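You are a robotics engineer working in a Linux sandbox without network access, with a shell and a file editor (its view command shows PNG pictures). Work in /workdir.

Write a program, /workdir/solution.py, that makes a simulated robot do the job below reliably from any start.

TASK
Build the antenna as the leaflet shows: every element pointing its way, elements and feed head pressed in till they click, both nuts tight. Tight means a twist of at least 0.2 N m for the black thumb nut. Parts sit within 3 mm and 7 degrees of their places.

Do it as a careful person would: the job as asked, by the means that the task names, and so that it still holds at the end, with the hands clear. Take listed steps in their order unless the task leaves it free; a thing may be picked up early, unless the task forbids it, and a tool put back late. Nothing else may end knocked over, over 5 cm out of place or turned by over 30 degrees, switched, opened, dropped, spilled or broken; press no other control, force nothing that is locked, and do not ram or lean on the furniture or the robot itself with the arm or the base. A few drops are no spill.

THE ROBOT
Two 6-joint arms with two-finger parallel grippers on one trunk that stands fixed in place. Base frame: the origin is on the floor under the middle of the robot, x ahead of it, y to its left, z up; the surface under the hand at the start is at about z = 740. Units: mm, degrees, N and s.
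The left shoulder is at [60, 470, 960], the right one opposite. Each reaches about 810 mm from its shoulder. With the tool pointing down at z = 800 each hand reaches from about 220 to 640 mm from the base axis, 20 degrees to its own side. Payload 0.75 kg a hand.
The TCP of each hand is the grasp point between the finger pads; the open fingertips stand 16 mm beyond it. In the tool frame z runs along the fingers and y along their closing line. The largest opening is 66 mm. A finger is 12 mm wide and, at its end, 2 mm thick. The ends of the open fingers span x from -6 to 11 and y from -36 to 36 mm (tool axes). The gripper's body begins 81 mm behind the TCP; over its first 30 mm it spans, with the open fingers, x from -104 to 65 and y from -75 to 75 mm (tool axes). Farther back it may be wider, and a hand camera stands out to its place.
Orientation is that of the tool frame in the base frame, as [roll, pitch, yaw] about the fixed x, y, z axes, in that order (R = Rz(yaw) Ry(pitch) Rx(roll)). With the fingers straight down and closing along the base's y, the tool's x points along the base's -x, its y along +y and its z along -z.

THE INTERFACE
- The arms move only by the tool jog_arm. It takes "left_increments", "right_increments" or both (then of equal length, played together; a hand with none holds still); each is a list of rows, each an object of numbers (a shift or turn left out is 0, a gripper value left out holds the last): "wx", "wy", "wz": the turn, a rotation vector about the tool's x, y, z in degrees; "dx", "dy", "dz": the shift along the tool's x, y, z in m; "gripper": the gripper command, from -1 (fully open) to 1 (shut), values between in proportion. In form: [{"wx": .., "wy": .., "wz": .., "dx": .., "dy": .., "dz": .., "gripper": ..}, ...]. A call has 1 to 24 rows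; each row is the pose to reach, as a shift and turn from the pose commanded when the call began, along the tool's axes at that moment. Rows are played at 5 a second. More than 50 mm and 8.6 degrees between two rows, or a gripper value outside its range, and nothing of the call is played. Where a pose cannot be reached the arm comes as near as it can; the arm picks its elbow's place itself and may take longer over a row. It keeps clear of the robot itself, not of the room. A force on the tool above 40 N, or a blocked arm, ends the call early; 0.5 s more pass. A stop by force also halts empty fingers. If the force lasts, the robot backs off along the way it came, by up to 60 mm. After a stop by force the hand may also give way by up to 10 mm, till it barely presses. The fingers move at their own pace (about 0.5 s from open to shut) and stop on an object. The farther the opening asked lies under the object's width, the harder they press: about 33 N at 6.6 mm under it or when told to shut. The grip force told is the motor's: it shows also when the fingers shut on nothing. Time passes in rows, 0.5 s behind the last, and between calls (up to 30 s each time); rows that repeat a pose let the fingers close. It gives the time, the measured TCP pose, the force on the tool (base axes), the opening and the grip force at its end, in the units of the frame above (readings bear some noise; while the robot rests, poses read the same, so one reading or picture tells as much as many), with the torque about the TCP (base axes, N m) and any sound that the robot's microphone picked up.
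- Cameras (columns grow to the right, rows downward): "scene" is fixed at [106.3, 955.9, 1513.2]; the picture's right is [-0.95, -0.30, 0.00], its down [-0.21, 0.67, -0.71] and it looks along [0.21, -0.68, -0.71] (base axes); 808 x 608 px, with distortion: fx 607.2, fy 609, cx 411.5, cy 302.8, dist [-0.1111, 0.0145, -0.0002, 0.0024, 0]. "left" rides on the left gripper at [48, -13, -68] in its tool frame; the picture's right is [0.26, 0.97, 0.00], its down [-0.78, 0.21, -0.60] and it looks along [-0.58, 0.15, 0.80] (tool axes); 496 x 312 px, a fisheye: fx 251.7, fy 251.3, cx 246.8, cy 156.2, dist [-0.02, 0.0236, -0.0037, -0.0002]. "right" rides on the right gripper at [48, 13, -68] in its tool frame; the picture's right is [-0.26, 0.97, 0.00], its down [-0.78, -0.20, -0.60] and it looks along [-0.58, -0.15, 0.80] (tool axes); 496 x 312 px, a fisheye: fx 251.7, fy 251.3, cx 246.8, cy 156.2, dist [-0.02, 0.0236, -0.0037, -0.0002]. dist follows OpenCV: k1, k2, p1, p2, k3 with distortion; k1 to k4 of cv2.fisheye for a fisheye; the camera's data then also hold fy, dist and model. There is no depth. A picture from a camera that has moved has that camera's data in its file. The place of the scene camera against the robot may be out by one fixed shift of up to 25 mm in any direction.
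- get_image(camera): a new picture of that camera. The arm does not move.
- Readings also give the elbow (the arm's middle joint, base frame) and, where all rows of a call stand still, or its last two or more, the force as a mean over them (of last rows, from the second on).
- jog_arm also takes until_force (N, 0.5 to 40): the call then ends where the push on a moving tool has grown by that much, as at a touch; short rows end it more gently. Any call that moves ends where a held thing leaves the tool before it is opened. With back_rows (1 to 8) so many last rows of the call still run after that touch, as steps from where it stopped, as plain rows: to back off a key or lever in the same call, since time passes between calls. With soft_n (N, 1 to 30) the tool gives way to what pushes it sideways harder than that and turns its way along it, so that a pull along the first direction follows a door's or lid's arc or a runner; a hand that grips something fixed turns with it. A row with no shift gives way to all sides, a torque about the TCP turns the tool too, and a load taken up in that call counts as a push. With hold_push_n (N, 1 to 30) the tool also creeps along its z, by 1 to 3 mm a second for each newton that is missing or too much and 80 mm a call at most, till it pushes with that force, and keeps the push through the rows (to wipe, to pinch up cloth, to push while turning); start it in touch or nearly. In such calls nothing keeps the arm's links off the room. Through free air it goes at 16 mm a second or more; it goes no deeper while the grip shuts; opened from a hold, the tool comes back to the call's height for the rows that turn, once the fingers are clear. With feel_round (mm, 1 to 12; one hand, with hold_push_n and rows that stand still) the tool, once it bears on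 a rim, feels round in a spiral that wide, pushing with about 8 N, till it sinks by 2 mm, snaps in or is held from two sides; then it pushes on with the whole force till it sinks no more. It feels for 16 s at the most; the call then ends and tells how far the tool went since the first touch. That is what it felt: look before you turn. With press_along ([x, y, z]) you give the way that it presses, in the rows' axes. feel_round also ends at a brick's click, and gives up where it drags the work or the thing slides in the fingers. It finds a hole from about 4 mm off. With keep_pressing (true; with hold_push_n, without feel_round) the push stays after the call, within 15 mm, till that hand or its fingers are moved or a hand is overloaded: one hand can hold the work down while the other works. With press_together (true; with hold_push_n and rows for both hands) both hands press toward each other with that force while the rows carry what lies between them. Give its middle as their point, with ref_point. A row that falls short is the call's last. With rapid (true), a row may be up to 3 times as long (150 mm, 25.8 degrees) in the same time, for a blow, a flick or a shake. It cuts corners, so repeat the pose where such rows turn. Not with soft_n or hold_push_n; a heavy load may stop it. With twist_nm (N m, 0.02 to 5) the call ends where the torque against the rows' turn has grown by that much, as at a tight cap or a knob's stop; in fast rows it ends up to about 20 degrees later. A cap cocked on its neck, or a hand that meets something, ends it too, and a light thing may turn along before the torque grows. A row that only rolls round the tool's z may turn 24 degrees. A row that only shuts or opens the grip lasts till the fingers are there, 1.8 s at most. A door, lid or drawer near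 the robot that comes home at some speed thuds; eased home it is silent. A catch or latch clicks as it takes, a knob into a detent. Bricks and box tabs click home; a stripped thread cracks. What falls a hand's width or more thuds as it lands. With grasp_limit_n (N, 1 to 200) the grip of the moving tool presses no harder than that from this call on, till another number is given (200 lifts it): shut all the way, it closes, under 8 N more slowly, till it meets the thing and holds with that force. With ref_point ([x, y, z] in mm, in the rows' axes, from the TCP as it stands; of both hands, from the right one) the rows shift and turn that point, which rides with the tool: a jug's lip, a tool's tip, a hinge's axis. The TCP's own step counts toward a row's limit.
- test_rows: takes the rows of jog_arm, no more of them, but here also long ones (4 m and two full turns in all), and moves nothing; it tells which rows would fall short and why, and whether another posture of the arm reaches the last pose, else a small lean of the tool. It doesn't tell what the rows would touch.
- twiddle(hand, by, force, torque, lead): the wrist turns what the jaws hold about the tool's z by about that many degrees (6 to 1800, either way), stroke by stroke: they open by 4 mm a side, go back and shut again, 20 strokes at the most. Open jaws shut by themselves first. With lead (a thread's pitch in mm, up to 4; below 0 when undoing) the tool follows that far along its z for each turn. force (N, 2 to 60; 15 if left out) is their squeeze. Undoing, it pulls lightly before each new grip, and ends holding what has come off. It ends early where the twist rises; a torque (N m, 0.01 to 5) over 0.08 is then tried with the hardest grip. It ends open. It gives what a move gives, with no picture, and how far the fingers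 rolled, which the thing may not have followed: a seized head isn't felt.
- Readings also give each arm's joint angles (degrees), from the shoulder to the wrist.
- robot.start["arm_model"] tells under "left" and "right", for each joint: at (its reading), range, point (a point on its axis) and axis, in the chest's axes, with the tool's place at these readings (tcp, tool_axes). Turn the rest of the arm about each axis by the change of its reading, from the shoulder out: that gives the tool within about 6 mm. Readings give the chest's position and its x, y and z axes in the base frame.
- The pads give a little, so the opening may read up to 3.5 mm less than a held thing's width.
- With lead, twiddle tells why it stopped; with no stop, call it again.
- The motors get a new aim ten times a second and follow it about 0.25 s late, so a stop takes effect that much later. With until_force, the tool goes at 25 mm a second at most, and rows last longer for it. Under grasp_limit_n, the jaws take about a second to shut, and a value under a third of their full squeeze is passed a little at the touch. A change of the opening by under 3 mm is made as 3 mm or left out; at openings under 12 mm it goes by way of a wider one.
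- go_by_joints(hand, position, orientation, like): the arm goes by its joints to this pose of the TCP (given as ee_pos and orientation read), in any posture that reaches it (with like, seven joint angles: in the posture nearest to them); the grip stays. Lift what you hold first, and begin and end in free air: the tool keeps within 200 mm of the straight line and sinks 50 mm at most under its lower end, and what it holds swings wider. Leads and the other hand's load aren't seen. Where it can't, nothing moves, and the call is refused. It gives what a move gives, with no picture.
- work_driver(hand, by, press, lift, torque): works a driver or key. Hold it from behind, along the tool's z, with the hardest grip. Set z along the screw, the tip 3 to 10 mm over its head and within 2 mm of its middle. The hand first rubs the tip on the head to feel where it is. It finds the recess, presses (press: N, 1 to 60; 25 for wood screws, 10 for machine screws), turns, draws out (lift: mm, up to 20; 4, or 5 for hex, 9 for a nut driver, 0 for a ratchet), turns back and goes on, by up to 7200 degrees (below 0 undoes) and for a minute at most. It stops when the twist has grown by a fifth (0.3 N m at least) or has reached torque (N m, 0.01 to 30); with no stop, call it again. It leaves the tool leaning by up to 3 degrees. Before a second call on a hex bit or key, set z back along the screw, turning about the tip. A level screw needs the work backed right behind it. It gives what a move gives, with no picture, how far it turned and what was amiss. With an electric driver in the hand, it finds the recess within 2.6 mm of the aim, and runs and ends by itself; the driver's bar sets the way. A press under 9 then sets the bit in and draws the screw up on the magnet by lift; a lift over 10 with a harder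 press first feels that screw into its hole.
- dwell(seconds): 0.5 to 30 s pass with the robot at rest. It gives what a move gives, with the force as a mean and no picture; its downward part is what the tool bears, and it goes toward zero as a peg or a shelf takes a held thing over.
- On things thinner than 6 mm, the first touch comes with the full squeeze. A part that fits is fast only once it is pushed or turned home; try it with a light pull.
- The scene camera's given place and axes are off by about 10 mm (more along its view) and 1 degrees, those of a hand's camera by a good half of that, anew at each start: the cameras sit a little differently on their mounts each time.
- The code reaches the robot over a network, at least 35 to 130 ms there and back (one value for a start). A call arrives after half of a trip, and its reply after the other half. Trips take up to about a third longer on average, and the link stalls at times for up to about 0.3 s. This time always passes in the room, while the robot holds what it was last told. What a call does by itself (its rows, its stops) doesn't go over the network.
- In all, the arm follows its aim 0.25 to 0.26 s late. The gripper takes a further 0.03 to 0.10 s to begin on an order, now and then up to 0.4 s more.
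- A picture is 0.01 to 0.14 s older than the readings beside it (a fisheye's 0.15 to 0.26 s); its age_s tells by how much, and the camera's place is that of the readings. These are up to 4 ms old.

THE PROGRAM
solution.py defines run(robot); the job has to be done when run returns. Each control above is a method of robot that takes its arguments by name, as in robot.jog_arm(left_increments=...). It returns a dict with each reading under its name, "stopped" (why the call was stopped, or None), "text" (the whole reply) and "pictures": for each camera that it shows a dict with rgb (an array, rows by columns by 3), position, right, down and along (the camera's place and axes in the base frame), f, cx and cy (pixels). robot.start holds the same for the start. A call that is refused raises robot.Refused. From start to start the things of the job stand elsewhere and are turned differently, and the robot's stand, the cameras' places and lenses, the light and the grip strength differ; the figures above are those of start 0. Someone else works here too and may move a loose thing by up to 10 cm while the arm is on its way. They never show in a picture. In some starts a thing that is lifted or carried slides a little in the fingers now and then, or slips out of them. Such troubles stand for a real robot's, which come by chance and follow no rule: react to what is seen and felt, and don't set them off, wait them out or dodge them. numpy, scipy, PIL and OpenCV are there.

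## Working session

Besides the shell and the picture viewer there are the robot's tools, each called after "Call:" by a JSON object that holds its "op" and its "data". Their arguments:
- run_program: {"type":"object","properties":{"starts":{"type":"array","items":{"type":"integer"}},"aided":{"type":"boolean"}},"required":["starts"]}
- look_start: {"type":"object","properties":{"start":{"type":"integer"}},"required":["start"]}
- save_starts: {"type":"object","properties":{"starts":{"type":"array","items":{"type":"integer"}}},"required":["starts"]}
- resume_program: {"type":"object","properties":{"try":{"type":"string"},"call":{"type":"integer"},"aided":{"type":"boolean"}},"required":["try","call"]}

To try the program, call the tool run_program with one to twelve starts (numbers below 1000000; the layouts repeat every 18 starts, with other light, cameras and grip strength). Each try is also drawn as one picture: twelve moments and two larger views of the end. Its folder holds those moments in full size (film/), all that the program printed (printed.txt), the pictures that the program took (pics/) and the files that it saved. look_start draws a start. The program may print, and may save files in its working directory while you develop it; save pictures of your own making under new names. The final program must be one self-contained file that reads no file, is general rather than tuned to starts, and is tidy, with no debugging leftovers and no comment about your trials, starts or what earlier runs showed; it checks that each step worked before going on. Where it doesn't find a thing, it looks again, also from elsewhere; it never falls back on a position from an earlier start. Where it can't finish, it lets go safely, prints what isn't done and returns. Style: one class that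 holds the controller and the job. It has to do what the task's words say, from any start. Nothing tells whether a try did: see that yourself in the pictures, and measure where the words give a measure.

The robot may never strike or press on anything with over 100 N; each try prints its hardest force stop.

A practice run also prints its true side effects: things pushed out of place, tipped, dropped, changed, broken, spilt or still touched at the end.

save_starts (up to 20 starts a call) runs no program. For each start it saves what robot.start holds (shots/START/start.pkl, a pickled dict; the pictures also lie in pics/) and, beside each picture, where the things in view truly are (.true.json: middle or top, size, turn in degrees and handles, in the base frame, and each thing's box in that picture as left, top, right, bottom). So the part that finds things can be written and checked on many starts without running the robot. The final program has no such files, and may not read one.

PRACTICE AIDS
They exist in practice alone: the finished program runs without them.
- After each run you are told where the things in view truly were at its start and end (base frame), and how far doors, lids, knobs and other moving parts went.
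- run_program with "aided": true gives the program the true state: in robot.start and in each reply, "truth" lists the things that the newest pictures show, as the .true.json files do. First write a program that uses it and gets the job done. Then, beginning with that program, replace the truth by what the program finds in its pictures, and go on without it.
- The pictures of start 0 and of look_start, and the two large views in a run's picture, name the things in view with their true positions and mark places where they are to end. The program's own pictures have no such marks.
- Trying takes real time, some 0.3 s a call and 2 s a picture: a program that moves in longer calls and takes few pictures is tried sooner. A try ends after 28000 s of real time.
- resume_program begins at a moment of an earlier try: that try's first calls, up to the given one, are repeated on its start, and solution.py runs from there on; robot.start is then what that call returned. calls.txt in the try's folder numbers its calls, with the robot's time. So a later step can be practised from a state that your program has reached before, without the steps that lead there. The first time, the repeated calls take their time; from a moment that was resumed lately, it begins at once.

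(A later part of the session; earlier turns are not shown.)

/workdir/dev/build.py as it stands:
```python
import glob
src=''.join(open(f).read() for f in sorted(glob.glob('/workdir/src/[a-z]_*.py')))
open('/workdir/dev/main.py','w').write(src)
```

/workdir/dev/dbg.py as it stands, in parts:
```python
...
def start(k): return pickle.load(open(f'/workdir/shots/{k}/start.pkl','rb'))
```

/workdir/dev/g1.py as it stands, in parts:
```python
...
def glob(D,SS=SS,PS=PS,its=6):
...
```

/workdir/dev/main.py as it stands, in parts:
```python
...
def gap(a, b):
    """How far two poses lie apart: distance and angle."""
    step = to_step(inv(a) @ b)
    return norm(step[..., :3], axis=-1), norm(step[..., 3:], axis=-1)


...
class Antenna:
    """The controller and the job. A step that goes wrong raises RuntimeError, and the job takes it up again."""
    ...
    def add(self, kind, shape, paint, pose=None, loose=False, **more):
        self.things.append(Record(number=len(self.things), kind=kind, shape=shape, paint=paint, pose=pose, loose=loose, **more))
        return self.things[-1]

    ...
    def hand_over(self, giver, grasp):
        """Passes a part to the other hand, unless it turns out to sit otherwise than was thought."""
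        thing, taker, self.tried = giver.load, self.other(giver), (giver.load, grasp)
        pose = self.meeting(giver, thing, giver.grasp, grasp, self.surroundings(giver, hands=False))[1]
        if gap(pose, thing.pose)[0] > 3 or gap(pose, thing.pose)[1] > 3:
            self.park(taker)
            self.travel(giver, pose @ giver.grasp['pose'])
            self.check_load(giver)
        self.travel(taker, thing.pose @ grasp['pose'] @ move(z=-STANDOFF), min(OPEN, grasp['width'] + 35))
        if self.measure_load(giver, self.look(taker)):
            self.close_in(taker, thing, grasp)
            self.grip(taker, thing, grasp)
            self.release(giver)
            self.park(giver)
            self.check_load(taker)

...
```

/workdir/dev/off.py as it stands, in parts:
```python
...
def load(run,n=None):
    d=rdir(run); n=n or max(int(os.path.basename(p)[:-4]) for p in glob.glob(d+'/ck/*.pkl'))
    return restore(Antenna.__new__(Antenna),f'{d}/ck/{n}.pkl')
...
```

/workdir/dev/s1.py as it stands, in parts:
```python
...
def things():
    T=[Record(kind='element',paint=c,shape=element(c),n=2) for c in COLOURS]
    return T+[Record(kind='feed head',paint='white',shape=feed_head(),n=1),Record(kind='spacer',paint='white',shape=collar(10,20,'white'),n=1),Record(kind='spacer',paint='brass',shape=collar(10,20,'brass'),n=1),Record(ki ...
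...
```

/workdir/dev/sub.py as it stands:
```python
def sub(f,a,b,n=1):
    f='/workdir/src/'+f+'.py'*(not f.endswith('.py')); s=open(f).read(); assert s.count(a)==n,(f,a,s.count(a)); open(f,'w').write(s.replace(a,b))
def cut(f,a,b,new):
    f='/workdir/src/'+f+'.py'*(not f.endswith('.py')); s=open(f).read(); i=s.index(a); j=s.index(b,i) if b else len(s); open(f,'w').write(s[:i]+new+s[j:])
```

View /workdir/v/end045.png

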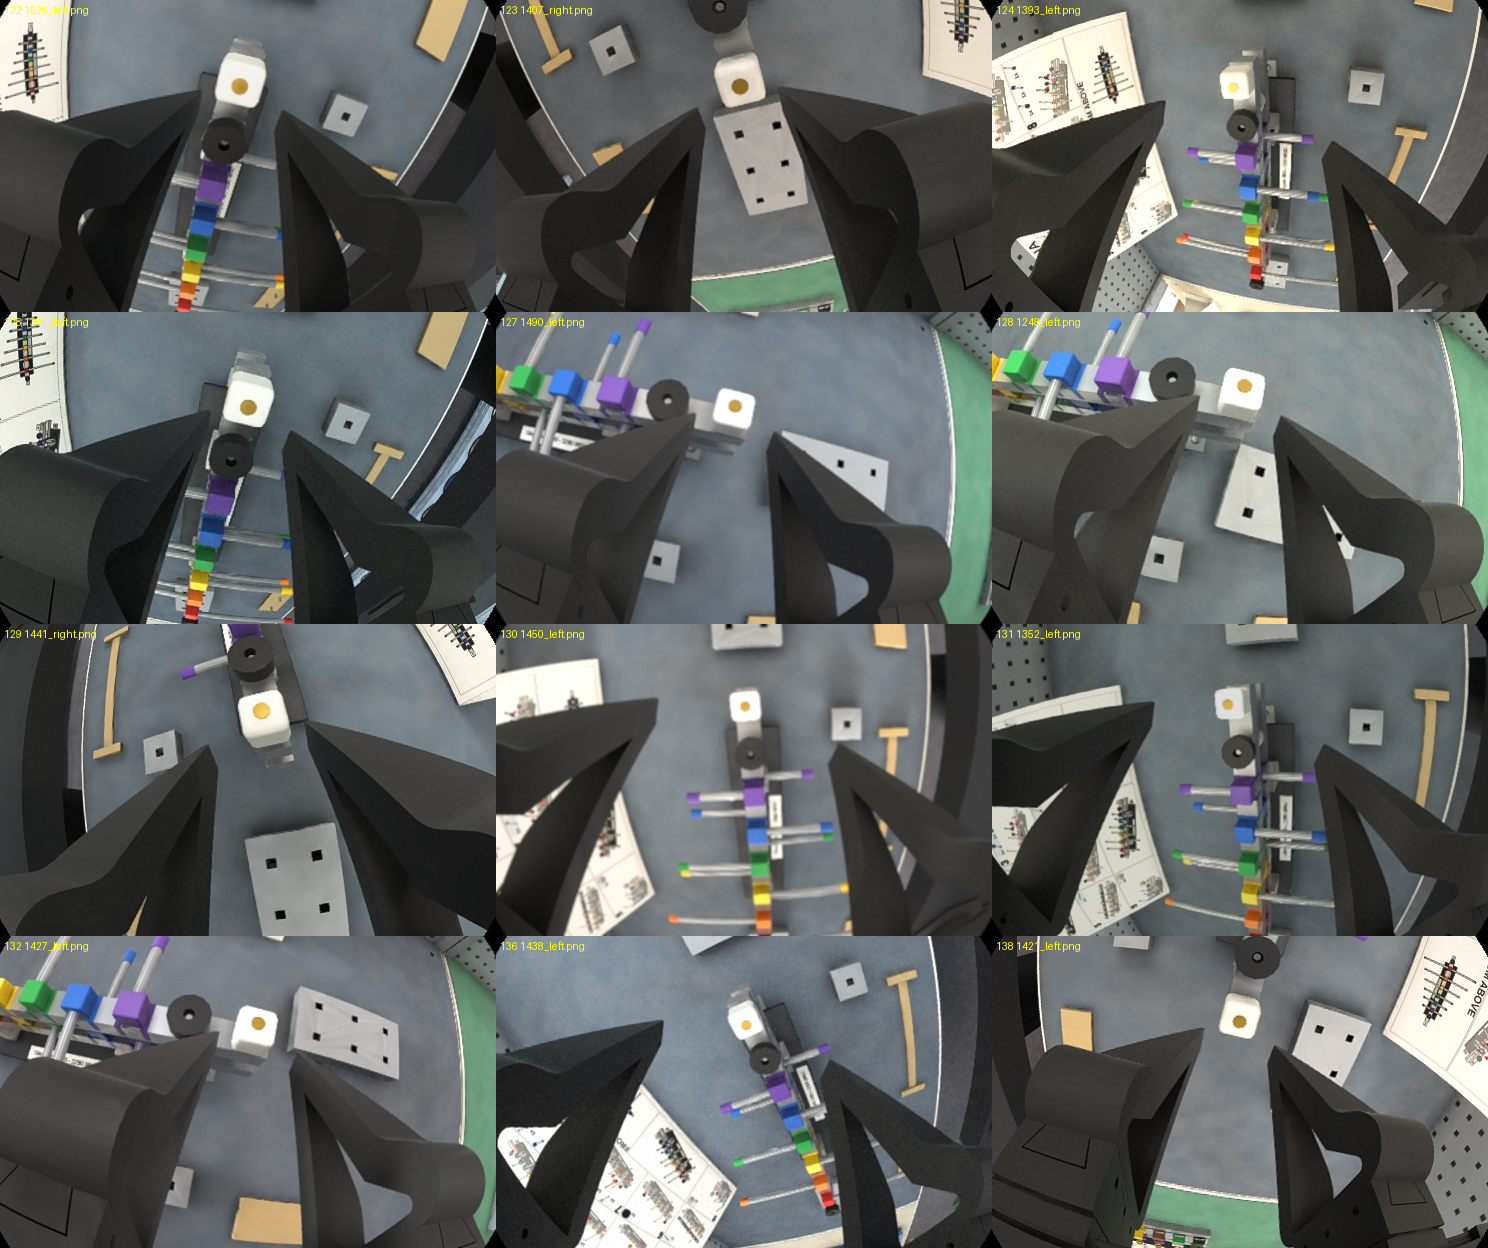

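```bash
cd /workdir; grep -n "inv([a-z_.]*\.pose)\|inv(pose)\|inv(place)\|inv(goal)\|inv(before)\|inv(rough)\|inv(site)" solution.py | cut -c1-190; cat src/j_route.py
```

```text
344:        local = inv(pose) @ view.pose
355:    local = inv(view.pose) @ pose
405:        entry(shape, apply(inv(pose), view.pose[:3, 3]), apply(inv(pose), points), 12.).min() < 1 for view in views)]
459:    return fit([view], shape, view.pose @ swing @ inv(view.pose) @ pose, spread, screens, (7, 5, 3, 2, 1.5))
581:    return inv(best.pose) @ camera, best.score
655:        ahead = apply(inv(view.pose), cells.reshape(-1, 3))
716:    seeing = [view for view in views if in_sight(view, apply(inv(view.pose), [point]), screens)[0]]
724:        ahead = apply(inv(view.pose), points.reshape(-1, 3))
912:    ways['pose'] = inv(thing.pose) @ placed(turn('y', pitch) @ turn('z', yaw) @ square, square[..., :3, 3])
1110:            errors = np.c_[apply(poses, point) - apply(goal, point), to_step(poses @ inv(goal))[:, 3:]] / tolerances
1228:        screens = [(shape, inv(pose)) for shape, pose, _ in self.screens(arm.load, *apart)]
1254:            arm.sightings.append((view.readings, inv(view.pose) @ result.pose, root))
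1347:        local = apply(inv(self.boom.pose), flat)[:, :2]
1351:                local = apply(inv(thing.pose), flat)
1354:                free[free] = distance(thing.shape, apply(inv(thing.pose), flat[free])) > 3
1402:                over = distance(other.shape, apply(inv(other.pose), points * [1, 1, 0] + [0, 0, top - 2])) < -1
1505:        thing.pose, arm.grasp['pose'] = pose, inv(pose) @ arm.pose
1514:        slid = placed(thing.pose, apply(view.pose @ swing @ inv(view.pose), thing.pose[:3, 3]))
1810:                     and distance(rack.shape, apply(inv(rack.pose), [peg])) < 0), None)
2018:        x, y, z = apply(inv(site) @ thing.pose, middle) - middle
2223:            getattr(self, step.skill)(arm, step, inv(goal) @ twisted)

    # ------------------------------------------------------------ choosing how to hold a part

    def nearby(self, arm, thing, places):
        """The points of the surroundings that a hand can come near when it is at work on a part at some places."""
        points, places = self.surroundings(arm, thing, hands=False), places.reshape(-1, 4, 4)[:, :3, 3]
        reach = thing.shape.radius * 2 + 260
        return points[((points > places.min(0) - reach) & (points < places.max(0) + reach)).all(1)]

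    @staticmethod
    def posture_costs(arm, widths, poses):
        """What speaks against having the hand, opened for these widths, at these poses; the things around aside."""
        costs = lean(poses) / 20
        for width in np.unique(widths):
            some, opening = np.broadcast_to(widths == width, costs.shape), round(width + GAPE)
            costs[some] += brushing(headroom(hand_shape(arm.side, opening), poses[some]), .5, 3)
            for back, up, weight in ((0, 0, 1), (STANDOFF, 0, .3), (0, STANDOFF, .3)):
                some = some & np.isfinite(costs)
                costs[some] += weight * strain(arm.side, move(z=up) @ poses[some] @ move(z=-back), opening)
        return costs

    @staticmethod
    def misfit(arm, thing, grasp):
        """The cost of a part's being in the way of the hand that is to take it by a grasp."""
        return crowding(clearance(hand_shape(arm.side, round(grasp['width'] + 5)), grasp['pose'], thing.shape.cloud, 2), -.3, 1)

    @staticmethod
    def access(arm, grasp, pose, points):
        """The cost of the tightness of the open hand's way to a grasp of a part at a pose."""
        hand, room = hand_shape(arm.side, round(grasp['width'] + GAPE)), 7.
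        for back in (0, 10, 24, STANDOFF):
            room = clearance(hand, pose @ grasp['pose'] @ move(z=-back), points, room) if room > BRUSH else room
        return float(brushing(room, 1, 7))

    @staticmethod
    def roofing(thing, pose, points):
        """The cost of a part's lying under something, so that it cannot be raised straight up."""
        above = points[points[:, 2] > apply(pose, thing.shape.corners)[:, 2].max() + 5]
        return 3. * any(clearance(thing.shape, move(z=height) @ pose, above, 4) < 4 for height in range(15, 125, 18))

    def taking(self, arm, thing, grasps):
        """The costs of picking a part up by each grasp, and a closer check of one: added cost and the open hand's stance."""
        points, ways = self.nearby(arm, thing, thing.pose), stances(thing, grasps)
        costs = ways['cost'] + self.posture_costs(arm, ways['width'], thing.pose @ ways['pose'])
        costs += self.roofing(thing, thing.pose, points)

        @functools.lru_cache(None)
        def check(index):
            cost, way = cheapest(costs[index], lambda k: self.misfit(arm, thing, ways[index, k])
                                 + self.access(arm, ways[index, k], thing.pose, points))
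            return cost - costs[index].min(), ways[index, way]
        return costs.min(1), check

    def reach_cost(self, thing):
        """The cost of the easiest way to pick a part up."""
        takes = [self.taking(arm, thing, thing.grasps) for arm in self.arms]
        return min(cheapest(costs, lambda index: check(index)[0])[0] for costs, check in takes)

    def swinging(self, thing):
        """The swing of an element round its block that best eases picking it up, if there is any: the pose that it gets,
        and the track of what pushes its rod, from above and back up."""
        start, points = thing.pose, self.nearby(self.arms[0], thing, thing.pose)
        lever, least, best = thing.shape.corners[:, 0].max() - 12, self.reach_cost(thing) - 10, None
        for angle in (-135, -105, -75, -45, 45, 75, 105, 135):
            poses = placed(turn('z', np.linspace(-np.sign(angle) * np.degrees(17 / lever), angle, 8)) @ start, start[:3, 3])
            if all(clearance(thing.shape, pose, points, 0) > -2 for pose in poses[1:]):
                thing.pose = poses[-1]
                cost = self.reach_cost(thing) + abs(angle) / 20
                if cost < least:
                    x, y, _ = apply(poses[[0, 0, *range(8), 7]], (lever, 0, 0)).T
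                    track = move(x, y, TABLE + 4.5 + np.r_[50, 25, [0] * 8, 50])
                    least, best = cost, Record(thing=thing, pose=thing.pose, track=track, points=points)
        thing.pose = start
        return best

    def sweeping(self, arm, stick, grasp, swing):
        """The cost of leading the end of a held element along the track of a swing, and the hand's poses for that."""
        course, slope, roll = (axis.ravel() for axis in np.meshgrid(range(0, 360, 20), (25, 40, 55, 70), range(0, 360, 30)))
        ways = turn('z', course) @ turn('y', slope) @ turn('x', roll) @ move(-stick.shape.corners[:, 0].max())
        paths, hand = swing.track @ ways[:, None] @ grasp['pose'], hand_shape(arm.side, round(grasp['width']))

        def trouble(index):
            return crowding(min(min(clearance(hand, pose, swing.points), headroom(hand, pose),
                                    clearance(stick.shape, move(z=8) @ pose @ inv(grasp['pose']), swing.points))
                                for pose in paths[index]), 3, 12)
        cost, index = cheapest(strain(arm.side, paths).max(1) + (70 - slope) / 15, trouble, 40)
        return cost, None if index is None else paths[index]

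    def setting(self, arm, thing, grasps, goals, usable):
        """The costs of setting a part at one of the goals by each grasp, and a closer check of one: added cost and goal."""
        points, costs = self.nearby(arm, thing, goals), np.full((len(grasps), len(goals)), np.inf)
        costs[usable] = self.posture_costs(arm, grasps['width'][usable, None], goals @ grasps['pose'][usable, None])
        heights = apply(goals, thing.shape.middle)[:, 2]
        costs += .6 * (heights - heights.min())

        @functools.lru_cache(None)
        def check(index):
            cost, goal = cheapest(costs[index], lambda k: self.access(arm, grasps[index], goals[k], points), 30)
            return cost - costs[index].min(), goal
        return costs.min(1), check

    def meeting(self, giver, thing, held, wanted, points):
        """The cost of passing a part from one grasp to another, and the part's best pose for that."""
        holds = [(giver, held), (self.other(giver), wanted)]
        hands = [hand_shape(arm.side, round(grasp['width'] + GAPE)) for arm, grasp in holds]
        giving = apply(held['pose'], hands[0].cloud)
        room = min(clearance(hands[1], wanted['pose'] @ move(z=-back), giving, 10) for back in (0, 20))
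        cost = crowding(room, 3, 10) + self.misfit(holds[1][0], thing, wanted)
        if cost == np.inf:
            return cost, None
        poses, costs = meeting_poses(*[grasp['pose'] for _, grasp in holds[::giver.side]])
        for arm, grasp in holds:
            costs += strain(arm.side, poses @ grasp['pose']) + strain(arm.side, poses @ grasp['pose'] @ move(z=-STANDOFF)) / 2

        def trouble(index):
            bodies = [(thing.shape, poses[index])] + [(hand, poses[index] @ grasp['pose']) for hand, (_, grasp) in zip(hands, holds)]
            return crowding(min(min(clearance(*body, points, 22), headroom(*body)) for body in bodies), 18, 22)
        extra, index = cheapest(costs, trouble, 40)
        return cost + extra, None if index is None else poses[index]

    def route(self, thing, goals, mounting=True):
        """The cheapest way of a part to one of the goals: its cost, its holds (arm, grasp) in turn,
        the open hand's stance for the first of them, and that goal."""
        holder, best = self.holder(thing), Record(cost=HOPELESS, holds=None)
        grasps = np.append(thing.grasps, holder.grasp) if holder else thing.grasps
        last = np.arange(len(grasps)) == len(grasps) - 1
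        takes = {arm.name: (np.where(last & (arm is holder), 0, np.inf), lambda index: (0., None)) if holder
                 else self.taking(arm, thing, grasps) for arm in self.arms}
        usable = np.isfinite(np.minimum(takes['left'][0], takes['right'][0])) | (grasps['passing'] & bool(holder))
        usable = grasps['firm'] if mounting else usable
        sets = {arm.name: self.setting(arm, thing, grasps, goals, usable) for arm in self.arms}
        points = self.surroundings(self.arms[0], thing, hands=False)
        points = points[points[:, 2] > TABLE + 30]
        for hops, first in itertools.product(range(4 if mounting else 2 if holder else 1), self.arms):
            arms = ([first, self.other(first)] * 2)[:hops + 1]
            costs = [takes[first.name][0]] + [np.where(last & bool(holder), np.inf, grasps['cost'] + 7)] * hops
            costs[-1] = costs[-1] + sets[arms[-1].name][0]
            costs[1:-1] = [np.where(grasps['passing'], cost, np.inf) for cost in costs[1:-1]]
            layers = [np.argsort(cost)[:min(500, np.isfinite(cost).sum())] for cost in costs]
            if not min(map(len, layers)):
                continue
            edges = [passing_costs(grasps['pose'][a], grasps['pose'][b]) for a, b in zip(layers, layers[1:])]

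            def check_node(layer, node):
                index = layers[layer][node]
                return ((takes[first.name][1](index)[0] if layer == 0 else 0)
                        + (sets[arms[-1].name][1](index)[0] if layer == hops else 0))

            def check_edge(layer, a, b):
                return self.meeting(arms[layer], thing, grasps[layers[layer][a]], grasps[layers[layer + 1][b]], points)[0]

            cost, chain = cheapest_chain([cost[layer] for cost, layer in zip(costs, layers)], edges, check_node, check_edge, best.cost)
            if chain:
                best = Record(cost=cost, holds=[(arm, grasps[layer[node]].copy()) for arm, layer, node in zip(arms, layers, chain)],
                              stance=takes[first.name][1](layers[0][chain[0]])[1],
                              goal=goals[sets[arms[-1].name][1](layers[-1][chain[-1]])[1]])
        return best
```

```bash
cd /workdir; grep -n "inv([a-z_]*)" solution.py | grep -v "inv(TIP)" | cut -c1-170; grep -n "^def gap" -A8 solution.py;  grep -n "^def between" -A6 solution.py; grep -n "^def band_pose" -A42 solution.py; grep -n "^def apply" -A4 solution.py
```

```text
69:    return a @ to_pose(np.multiply.outer(shares, to_step(inv(a) @ b)))
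74:    step = to_step(inv(a) @ b)
344:        local = inv(pose) @ view.pose
356:    eye, edges = inv(local)[:3, 3], shape.edges
405:        entry(shape, apply(inv(pose), view.pose[:3, 3]), apply(inv(pose), points), 12.).min() < 1 for view in views)]
412:    pose, local = guess if start is None else start, np.eye(4) if about is None else inv(about) @ guess
426:        astray, step = np.r_[to_step(inv(guess) @ pose), 0, 0], np.zeros(8)
578:        start = move(*apply(camera @ swing @ inv(camera), point))
750:    poses = pinch @ turn('y', angle) @ move(x, 0, z) @ inv(pinch) @ thing.pose
751:    scores = -abs(angle) / 400 - np.hypot(x, z) / 150 - 9 * (distance(thing.shape, apply(inv(poses), pinch[:3, 3])) > 2)
980:    poses = move(x, y, z) @ turn('z', yaw) @ turn('y', -pitch) @ turn('x', roll) @ turn('x', 180) @ inv(across)
1110:            errors = np.c_[apply(poses, point) - apply(goal, point), to_step(poses @ inv(goal))[:, 3:]] / tolerances
1228:        screens = [(shape, inv(pose)) for shape, pose, _ in self.screens(arm.load, *apart)]
1505:        thing.pose, arm.grasp['pose'] = pose, inv(pose) @ arm.pose
1552:            view.pose = arm.pose @ inv(seen) @ view.pose
1771:            about = pivot @ turn('z', swing) @ inv(pivot)
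1779:        ways, held = list(self.ways_out(thing, move(z=free) @ start, points)), inv(start) @ thing.pose
2018:        x, y, z = apply(inv(site) @ thing.pose, middle) - middle
2223:            getattr(self, step.skill)(arm, step, inv(goal) @ twisted)
72:def gap(a, b):
73-    """How far two poses lie apart: distance and angle."""
74-    step = to_step(inv(a) @ b)
75-    return norm(step[..., :3], axis=-1), norm(step[..., 3:], axis=-1)
76-
77-
78-def unit(vectors):
79-    return vectors / (norm(vectors, axis=-1, keepdims=True) + 1e-12)
80-
68:def between(a, b, shares):
69-    return a @ to_pose(np.multiply.outer(shares, to_step(inv(a) @ b)))
70-
71-
72-def gap(a, b):
73-    """How far two poses lie apart: distance and angle."""
74-    step = to_step(inv(a) @ b)
624:def band_pose(views, height, wanted, screens=()):
625-    """The level pose of a boom that explains most patches of the bands' colours, and how many of its bands show."""
626-    points, colours = [np.zeros((0, 3))], []
627-    for view, (index, colour) in itertools.product(views, enumerate(COLOURS)):
628-        found = at_height(view.pose[:3, 3], blobs(view, colour, screens)[0], height - 3)
629-        found = found[abs(found[:, 0] - 450) < 350]
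630-        points.append(found)
631-        colours += [index] * len(found)
632-    points, colours = np.vstack(points)[:, :2], np.array(colours, int)
633-    few = np.unique(np.c_[(points / 8).round(), colours], axis=0, return_index=True)[1]
634-    first, second = (index.ravel() for index in np.meshgrid(few, few))
635-    course, best = points[first] - points[second], (0., np.eye(4))
636-    for a, b in itertools.combinations(range(len(BANDS)), 2):
637-        span = BANDS[a, 1] - BANDS[b, 1]
638-        pairs = (colours[first] == a // 2) & (colours[second] == b // 2) & (abs(norm(course, axis=1) - span) < 6)
639-        poses = (move(*points[first[pairs]].T, height) @ turn('z', np.degrees(np.arctan2(*(course[pairs] * [-1, 1]).T)))
640-                 @ move(*-BANDS[a]))
641-        poses = poses[wanted(poses)]
642-        if span > 80 and len(poses):
643-            bands = apply(poses, BANDS)[..., :2]
644-            scores = sum(np.exp(-(norm(bands[:, k, None] - points[colours == k // 2], axis=-1).min(1, initial=99) / 6) ** 2)
645-                         for k in range(len(BANDS)))
646-            best = max(best, (scores.max(), poses[scores.argmax()]), key=lambda pair: pair[0])
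647-    return best[::-1]
648-
649-
650-def plan_view(views, area, height, screens):
651-    """The directions of the edges in a map of the bench at one height, with cells of 2 mm."""
652-    cells = np.stack(np.meshgrid(np.arange(*area[0], 2.), np.arange(*area[1], 2.), height, indexing='ij'), -1)[:, :, 0]
653-    total, weights = 0, 1e-30
654-    for view in views:
655-        ahead = apply(inv(view.pose), cells.reshape(-1, 3))
656-        weight = in_sight(view, ahead, screens) * (100 * (view.pose[2, 3] - height) / (ahead ** 2).sum(1)) ** 6
657-        weight = weight.reshape(cells.shape[:2] + (1,))
658-        total = total + weight * view.gain * sample(view.image, project(view, ahead.reshape(cells.shape)))
659-        weights = weights + weight
660-    known = cv2.erode((weights > 1e-20).astype(np.uint8), np.ones((7, 7)))[..., None]
661-    return Record(cells=cells, slopes=np.gradient(cv2.GaussianBlur(total / weights, (0, 0), .8), axis=(0, 1)) * known)
662-
663-
664-def outline_poses(plan, shape, yaws, count):
665-    """The level poses at which the edges of a shape at its height zero suit a map best."""
666-    edges = shape.edges[(abs(shape.edges[:, [2, 5]]).max(1) < .1) & (shape.edges[:, 19] >= 0)]
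46:def apply(pose, points):
47-    points = np.asarray(points, float)
48-    shift = pose[..., :3, 3] if points.ndim == 1 else pose[..., None, :3, 3]
49-    return points @ np.swapaxes(pose[..., :3, :3], -1, -2) + shift
50-
```

```bash
cd /workdir; cp solution.py cache/solution_045.py; cp -r src cache/src_045; grep -n "\.paint} {" src/*.py | cut -c1-170; grep -n "\.name\b" src/*.py | grep -v "arm.name\|first.name\|\]\.name" | cut -c1-150; grep -n "paint\b.*kind\|\.kind" dev/devrun.py | head -5 | cut -c1-150
```

```text
src/i_look.py:272:        raise RuntimeError(f'the {thing.paint} {thing.kind} is not to be found')
src/i_look.py:346:            raise RuntimeError(f'the {thing.paint} {thing.kind} did not show in the {arm.name} hand')
src/k_skill.py:13:            raise RuntimeError(f'the {arm.name} hand missed the {thing.paint} {thing.kind}')
src/k_skill.py:26:            raise RuntimeError(f'the {thing.paint} {thing.kind} slipped out of the {arm.name} hand')
src/k_skill.py:95:            raise RuntimeError(f'the {thing.paint} {thing.kind} has jammed in its {rack.kind}')
src/k_skill.py:158:        raise RuntimeError(f'the {thing.paint} {thing.kind} cannot be brought to its place')
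src/k_skill.py:269:                raise RuntimeError(f'the {thing.paint} {thing.kind} has shifted in the {arm.name} hand')
src/k_skill.py:303:        raise RuntimeError(f'the {arm.load.paint} {arm.load.kind} {trouble}')
src/k_skill.py:324:            raise RuntimeError(f'the {thing.paint} {thing.kind} did not snap in')
src/l_job.py:71:            raise RuntimeError(f'there is no {step.paint} {step.kind} at hand')
src/l_job.py:109:        raise RuntimeError(f'the {thing.paint} {thing.kind} is not at its place')
src/l_job.py:163:        undone = [f'{step.paint} {step.kind}' for step in self.steps if not step.done]
24:def nm(t): return f'{t.paint} {t.kind}{t.number}'
45:            if (t.kind,t.paint) not in G: G[t.kind,t.paint]=make_grasps(t.kind,t.shape)
46:            t.grasps=G[t.kind,t.paint]; t.same,t.alike,t.resting=attitudes(t.kind,t.shape)
119:        if t.kind=='element': t.shape=element(t.paint)
121:        if t.kind=='feed head': t.shape=feed_head()
```

```bash
cd /workdir/dev; export OMP_NUM_THREADS=1 OPENBLAS_NUM_THREADS=1; cat > ed.py <<'EOF'
from sub import *
sub('i_look',"{thing.paint} {thing.kind}","{thing.name}",2)
sub('k_skill',"{thing.paint} {thing.kind}","{thing.name}",6)
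sub('k_skill',"{arm.load.paint} {arm.load.kind}","{arm.load.name}")
sub('l_job',"{thing.paint} {thing.kind}","{thing.name}")
sub('l_job',"{step.paint} {step.kind} at hand","{step.part.name} at hand")
sub('l_job',"[f'{step.paint} {step.kind}' for step","[step.part.name for step")
sub('h_ctl',"""        self.things.append(Record(number=len(self.things), kind=kind, shape=shape, paint=paint, pose=pose, loose=loose, **more))
""","""        self.things.append(Record(number=len(self.things), name=kind if paint == 'many' else f'{paint} {kind}', kind=kind,
                                  shape=shape, paint=paint, pose=pose, loose=loose, **more))
""")
sub('k_skill',"""hands=False))[1]
        if gap(pose, thing.pose)[0] > 3 or gap(pose, thing.pose)[1] > 3:
""","""hands=False))[1]
        if pose is None:
            raise RuntimeError(f'the hands find no room to pass the {thing.name}')
        if max(gap(pose, thing.pose)) > 3:
""")
EOF
python3 ed.py && python3 build.py && cp main.py ../solution.py && cd .. && diff cache/solution_045.py solution.py | grep '^>' | cut -c1-150; python3 - <<'EOF'
import pickle,glob,solution
f=sorted(glob.glob('shots/*/start.pkl'))[0]
class R: start=pickle.load(open(f,'rb'))
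a=solution.Antenna(R); print([s.part.name for s in a.steps])
EOF
awk '{ if (length($0)>135) c++ } END {print c+0, "long lines"}' solution.py
```

```text
>         self.things.append(Record(number=len(self.things), name=kind if paint == 'many' else f'{paint} {kind}', kind=kind,
>                                   shape=shape, paint=paint, pose=pose, loose=loose, **more))
>         raise RuntimeError(f'the {thing.name} is not to be found')
>             raise RuntimeError(f'the {thing.name} did not show in the {arm.name} hand')
>             raise RuntimeError(f'the {arm.name} hand missed the {thing.name}')
>             raise RuntimeError(f'the {thing.name} slipped out of the {arm.name} hand')
>             raise RuntimeError(f'the {thing.name} has jammed in its {rack.kind}')
>         if pose is None:
>             raise RuntimeError(f'the hands find no room to pass the {thing.name}')
>         if max(gap(pose, thing.pose)) > 3:
>         raise RuntimeError(f'the {thing.name} cannot be brought to its place')
>                 raise RuntimeError(f'the {thing.name} has shifted in the {arm.name} hand')
>         raise RuntimeError(f'the {arm.load.name} {trouble}')
>             raise RuntimeError(f'the {thing.name} did not snap in')
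>             raise RuntimeError(f'there is no {step.part.name} at hand')
>         raise RuntimeError(f'the {thing.name} is not at its place')
>         undone = [step.part.name for step in self.steps if not step.done]
['red element', 'orange element', 'yellow element', 'green element', 'blue element', 'purple element', 'brass spacer', 'white spacer', 'upper boom', 'black nut', 'black nut', 'red element', 'orange element', 'yellow element', 'green element', 'blue element', 'purple element', 'white feed head']
1 long lines
```

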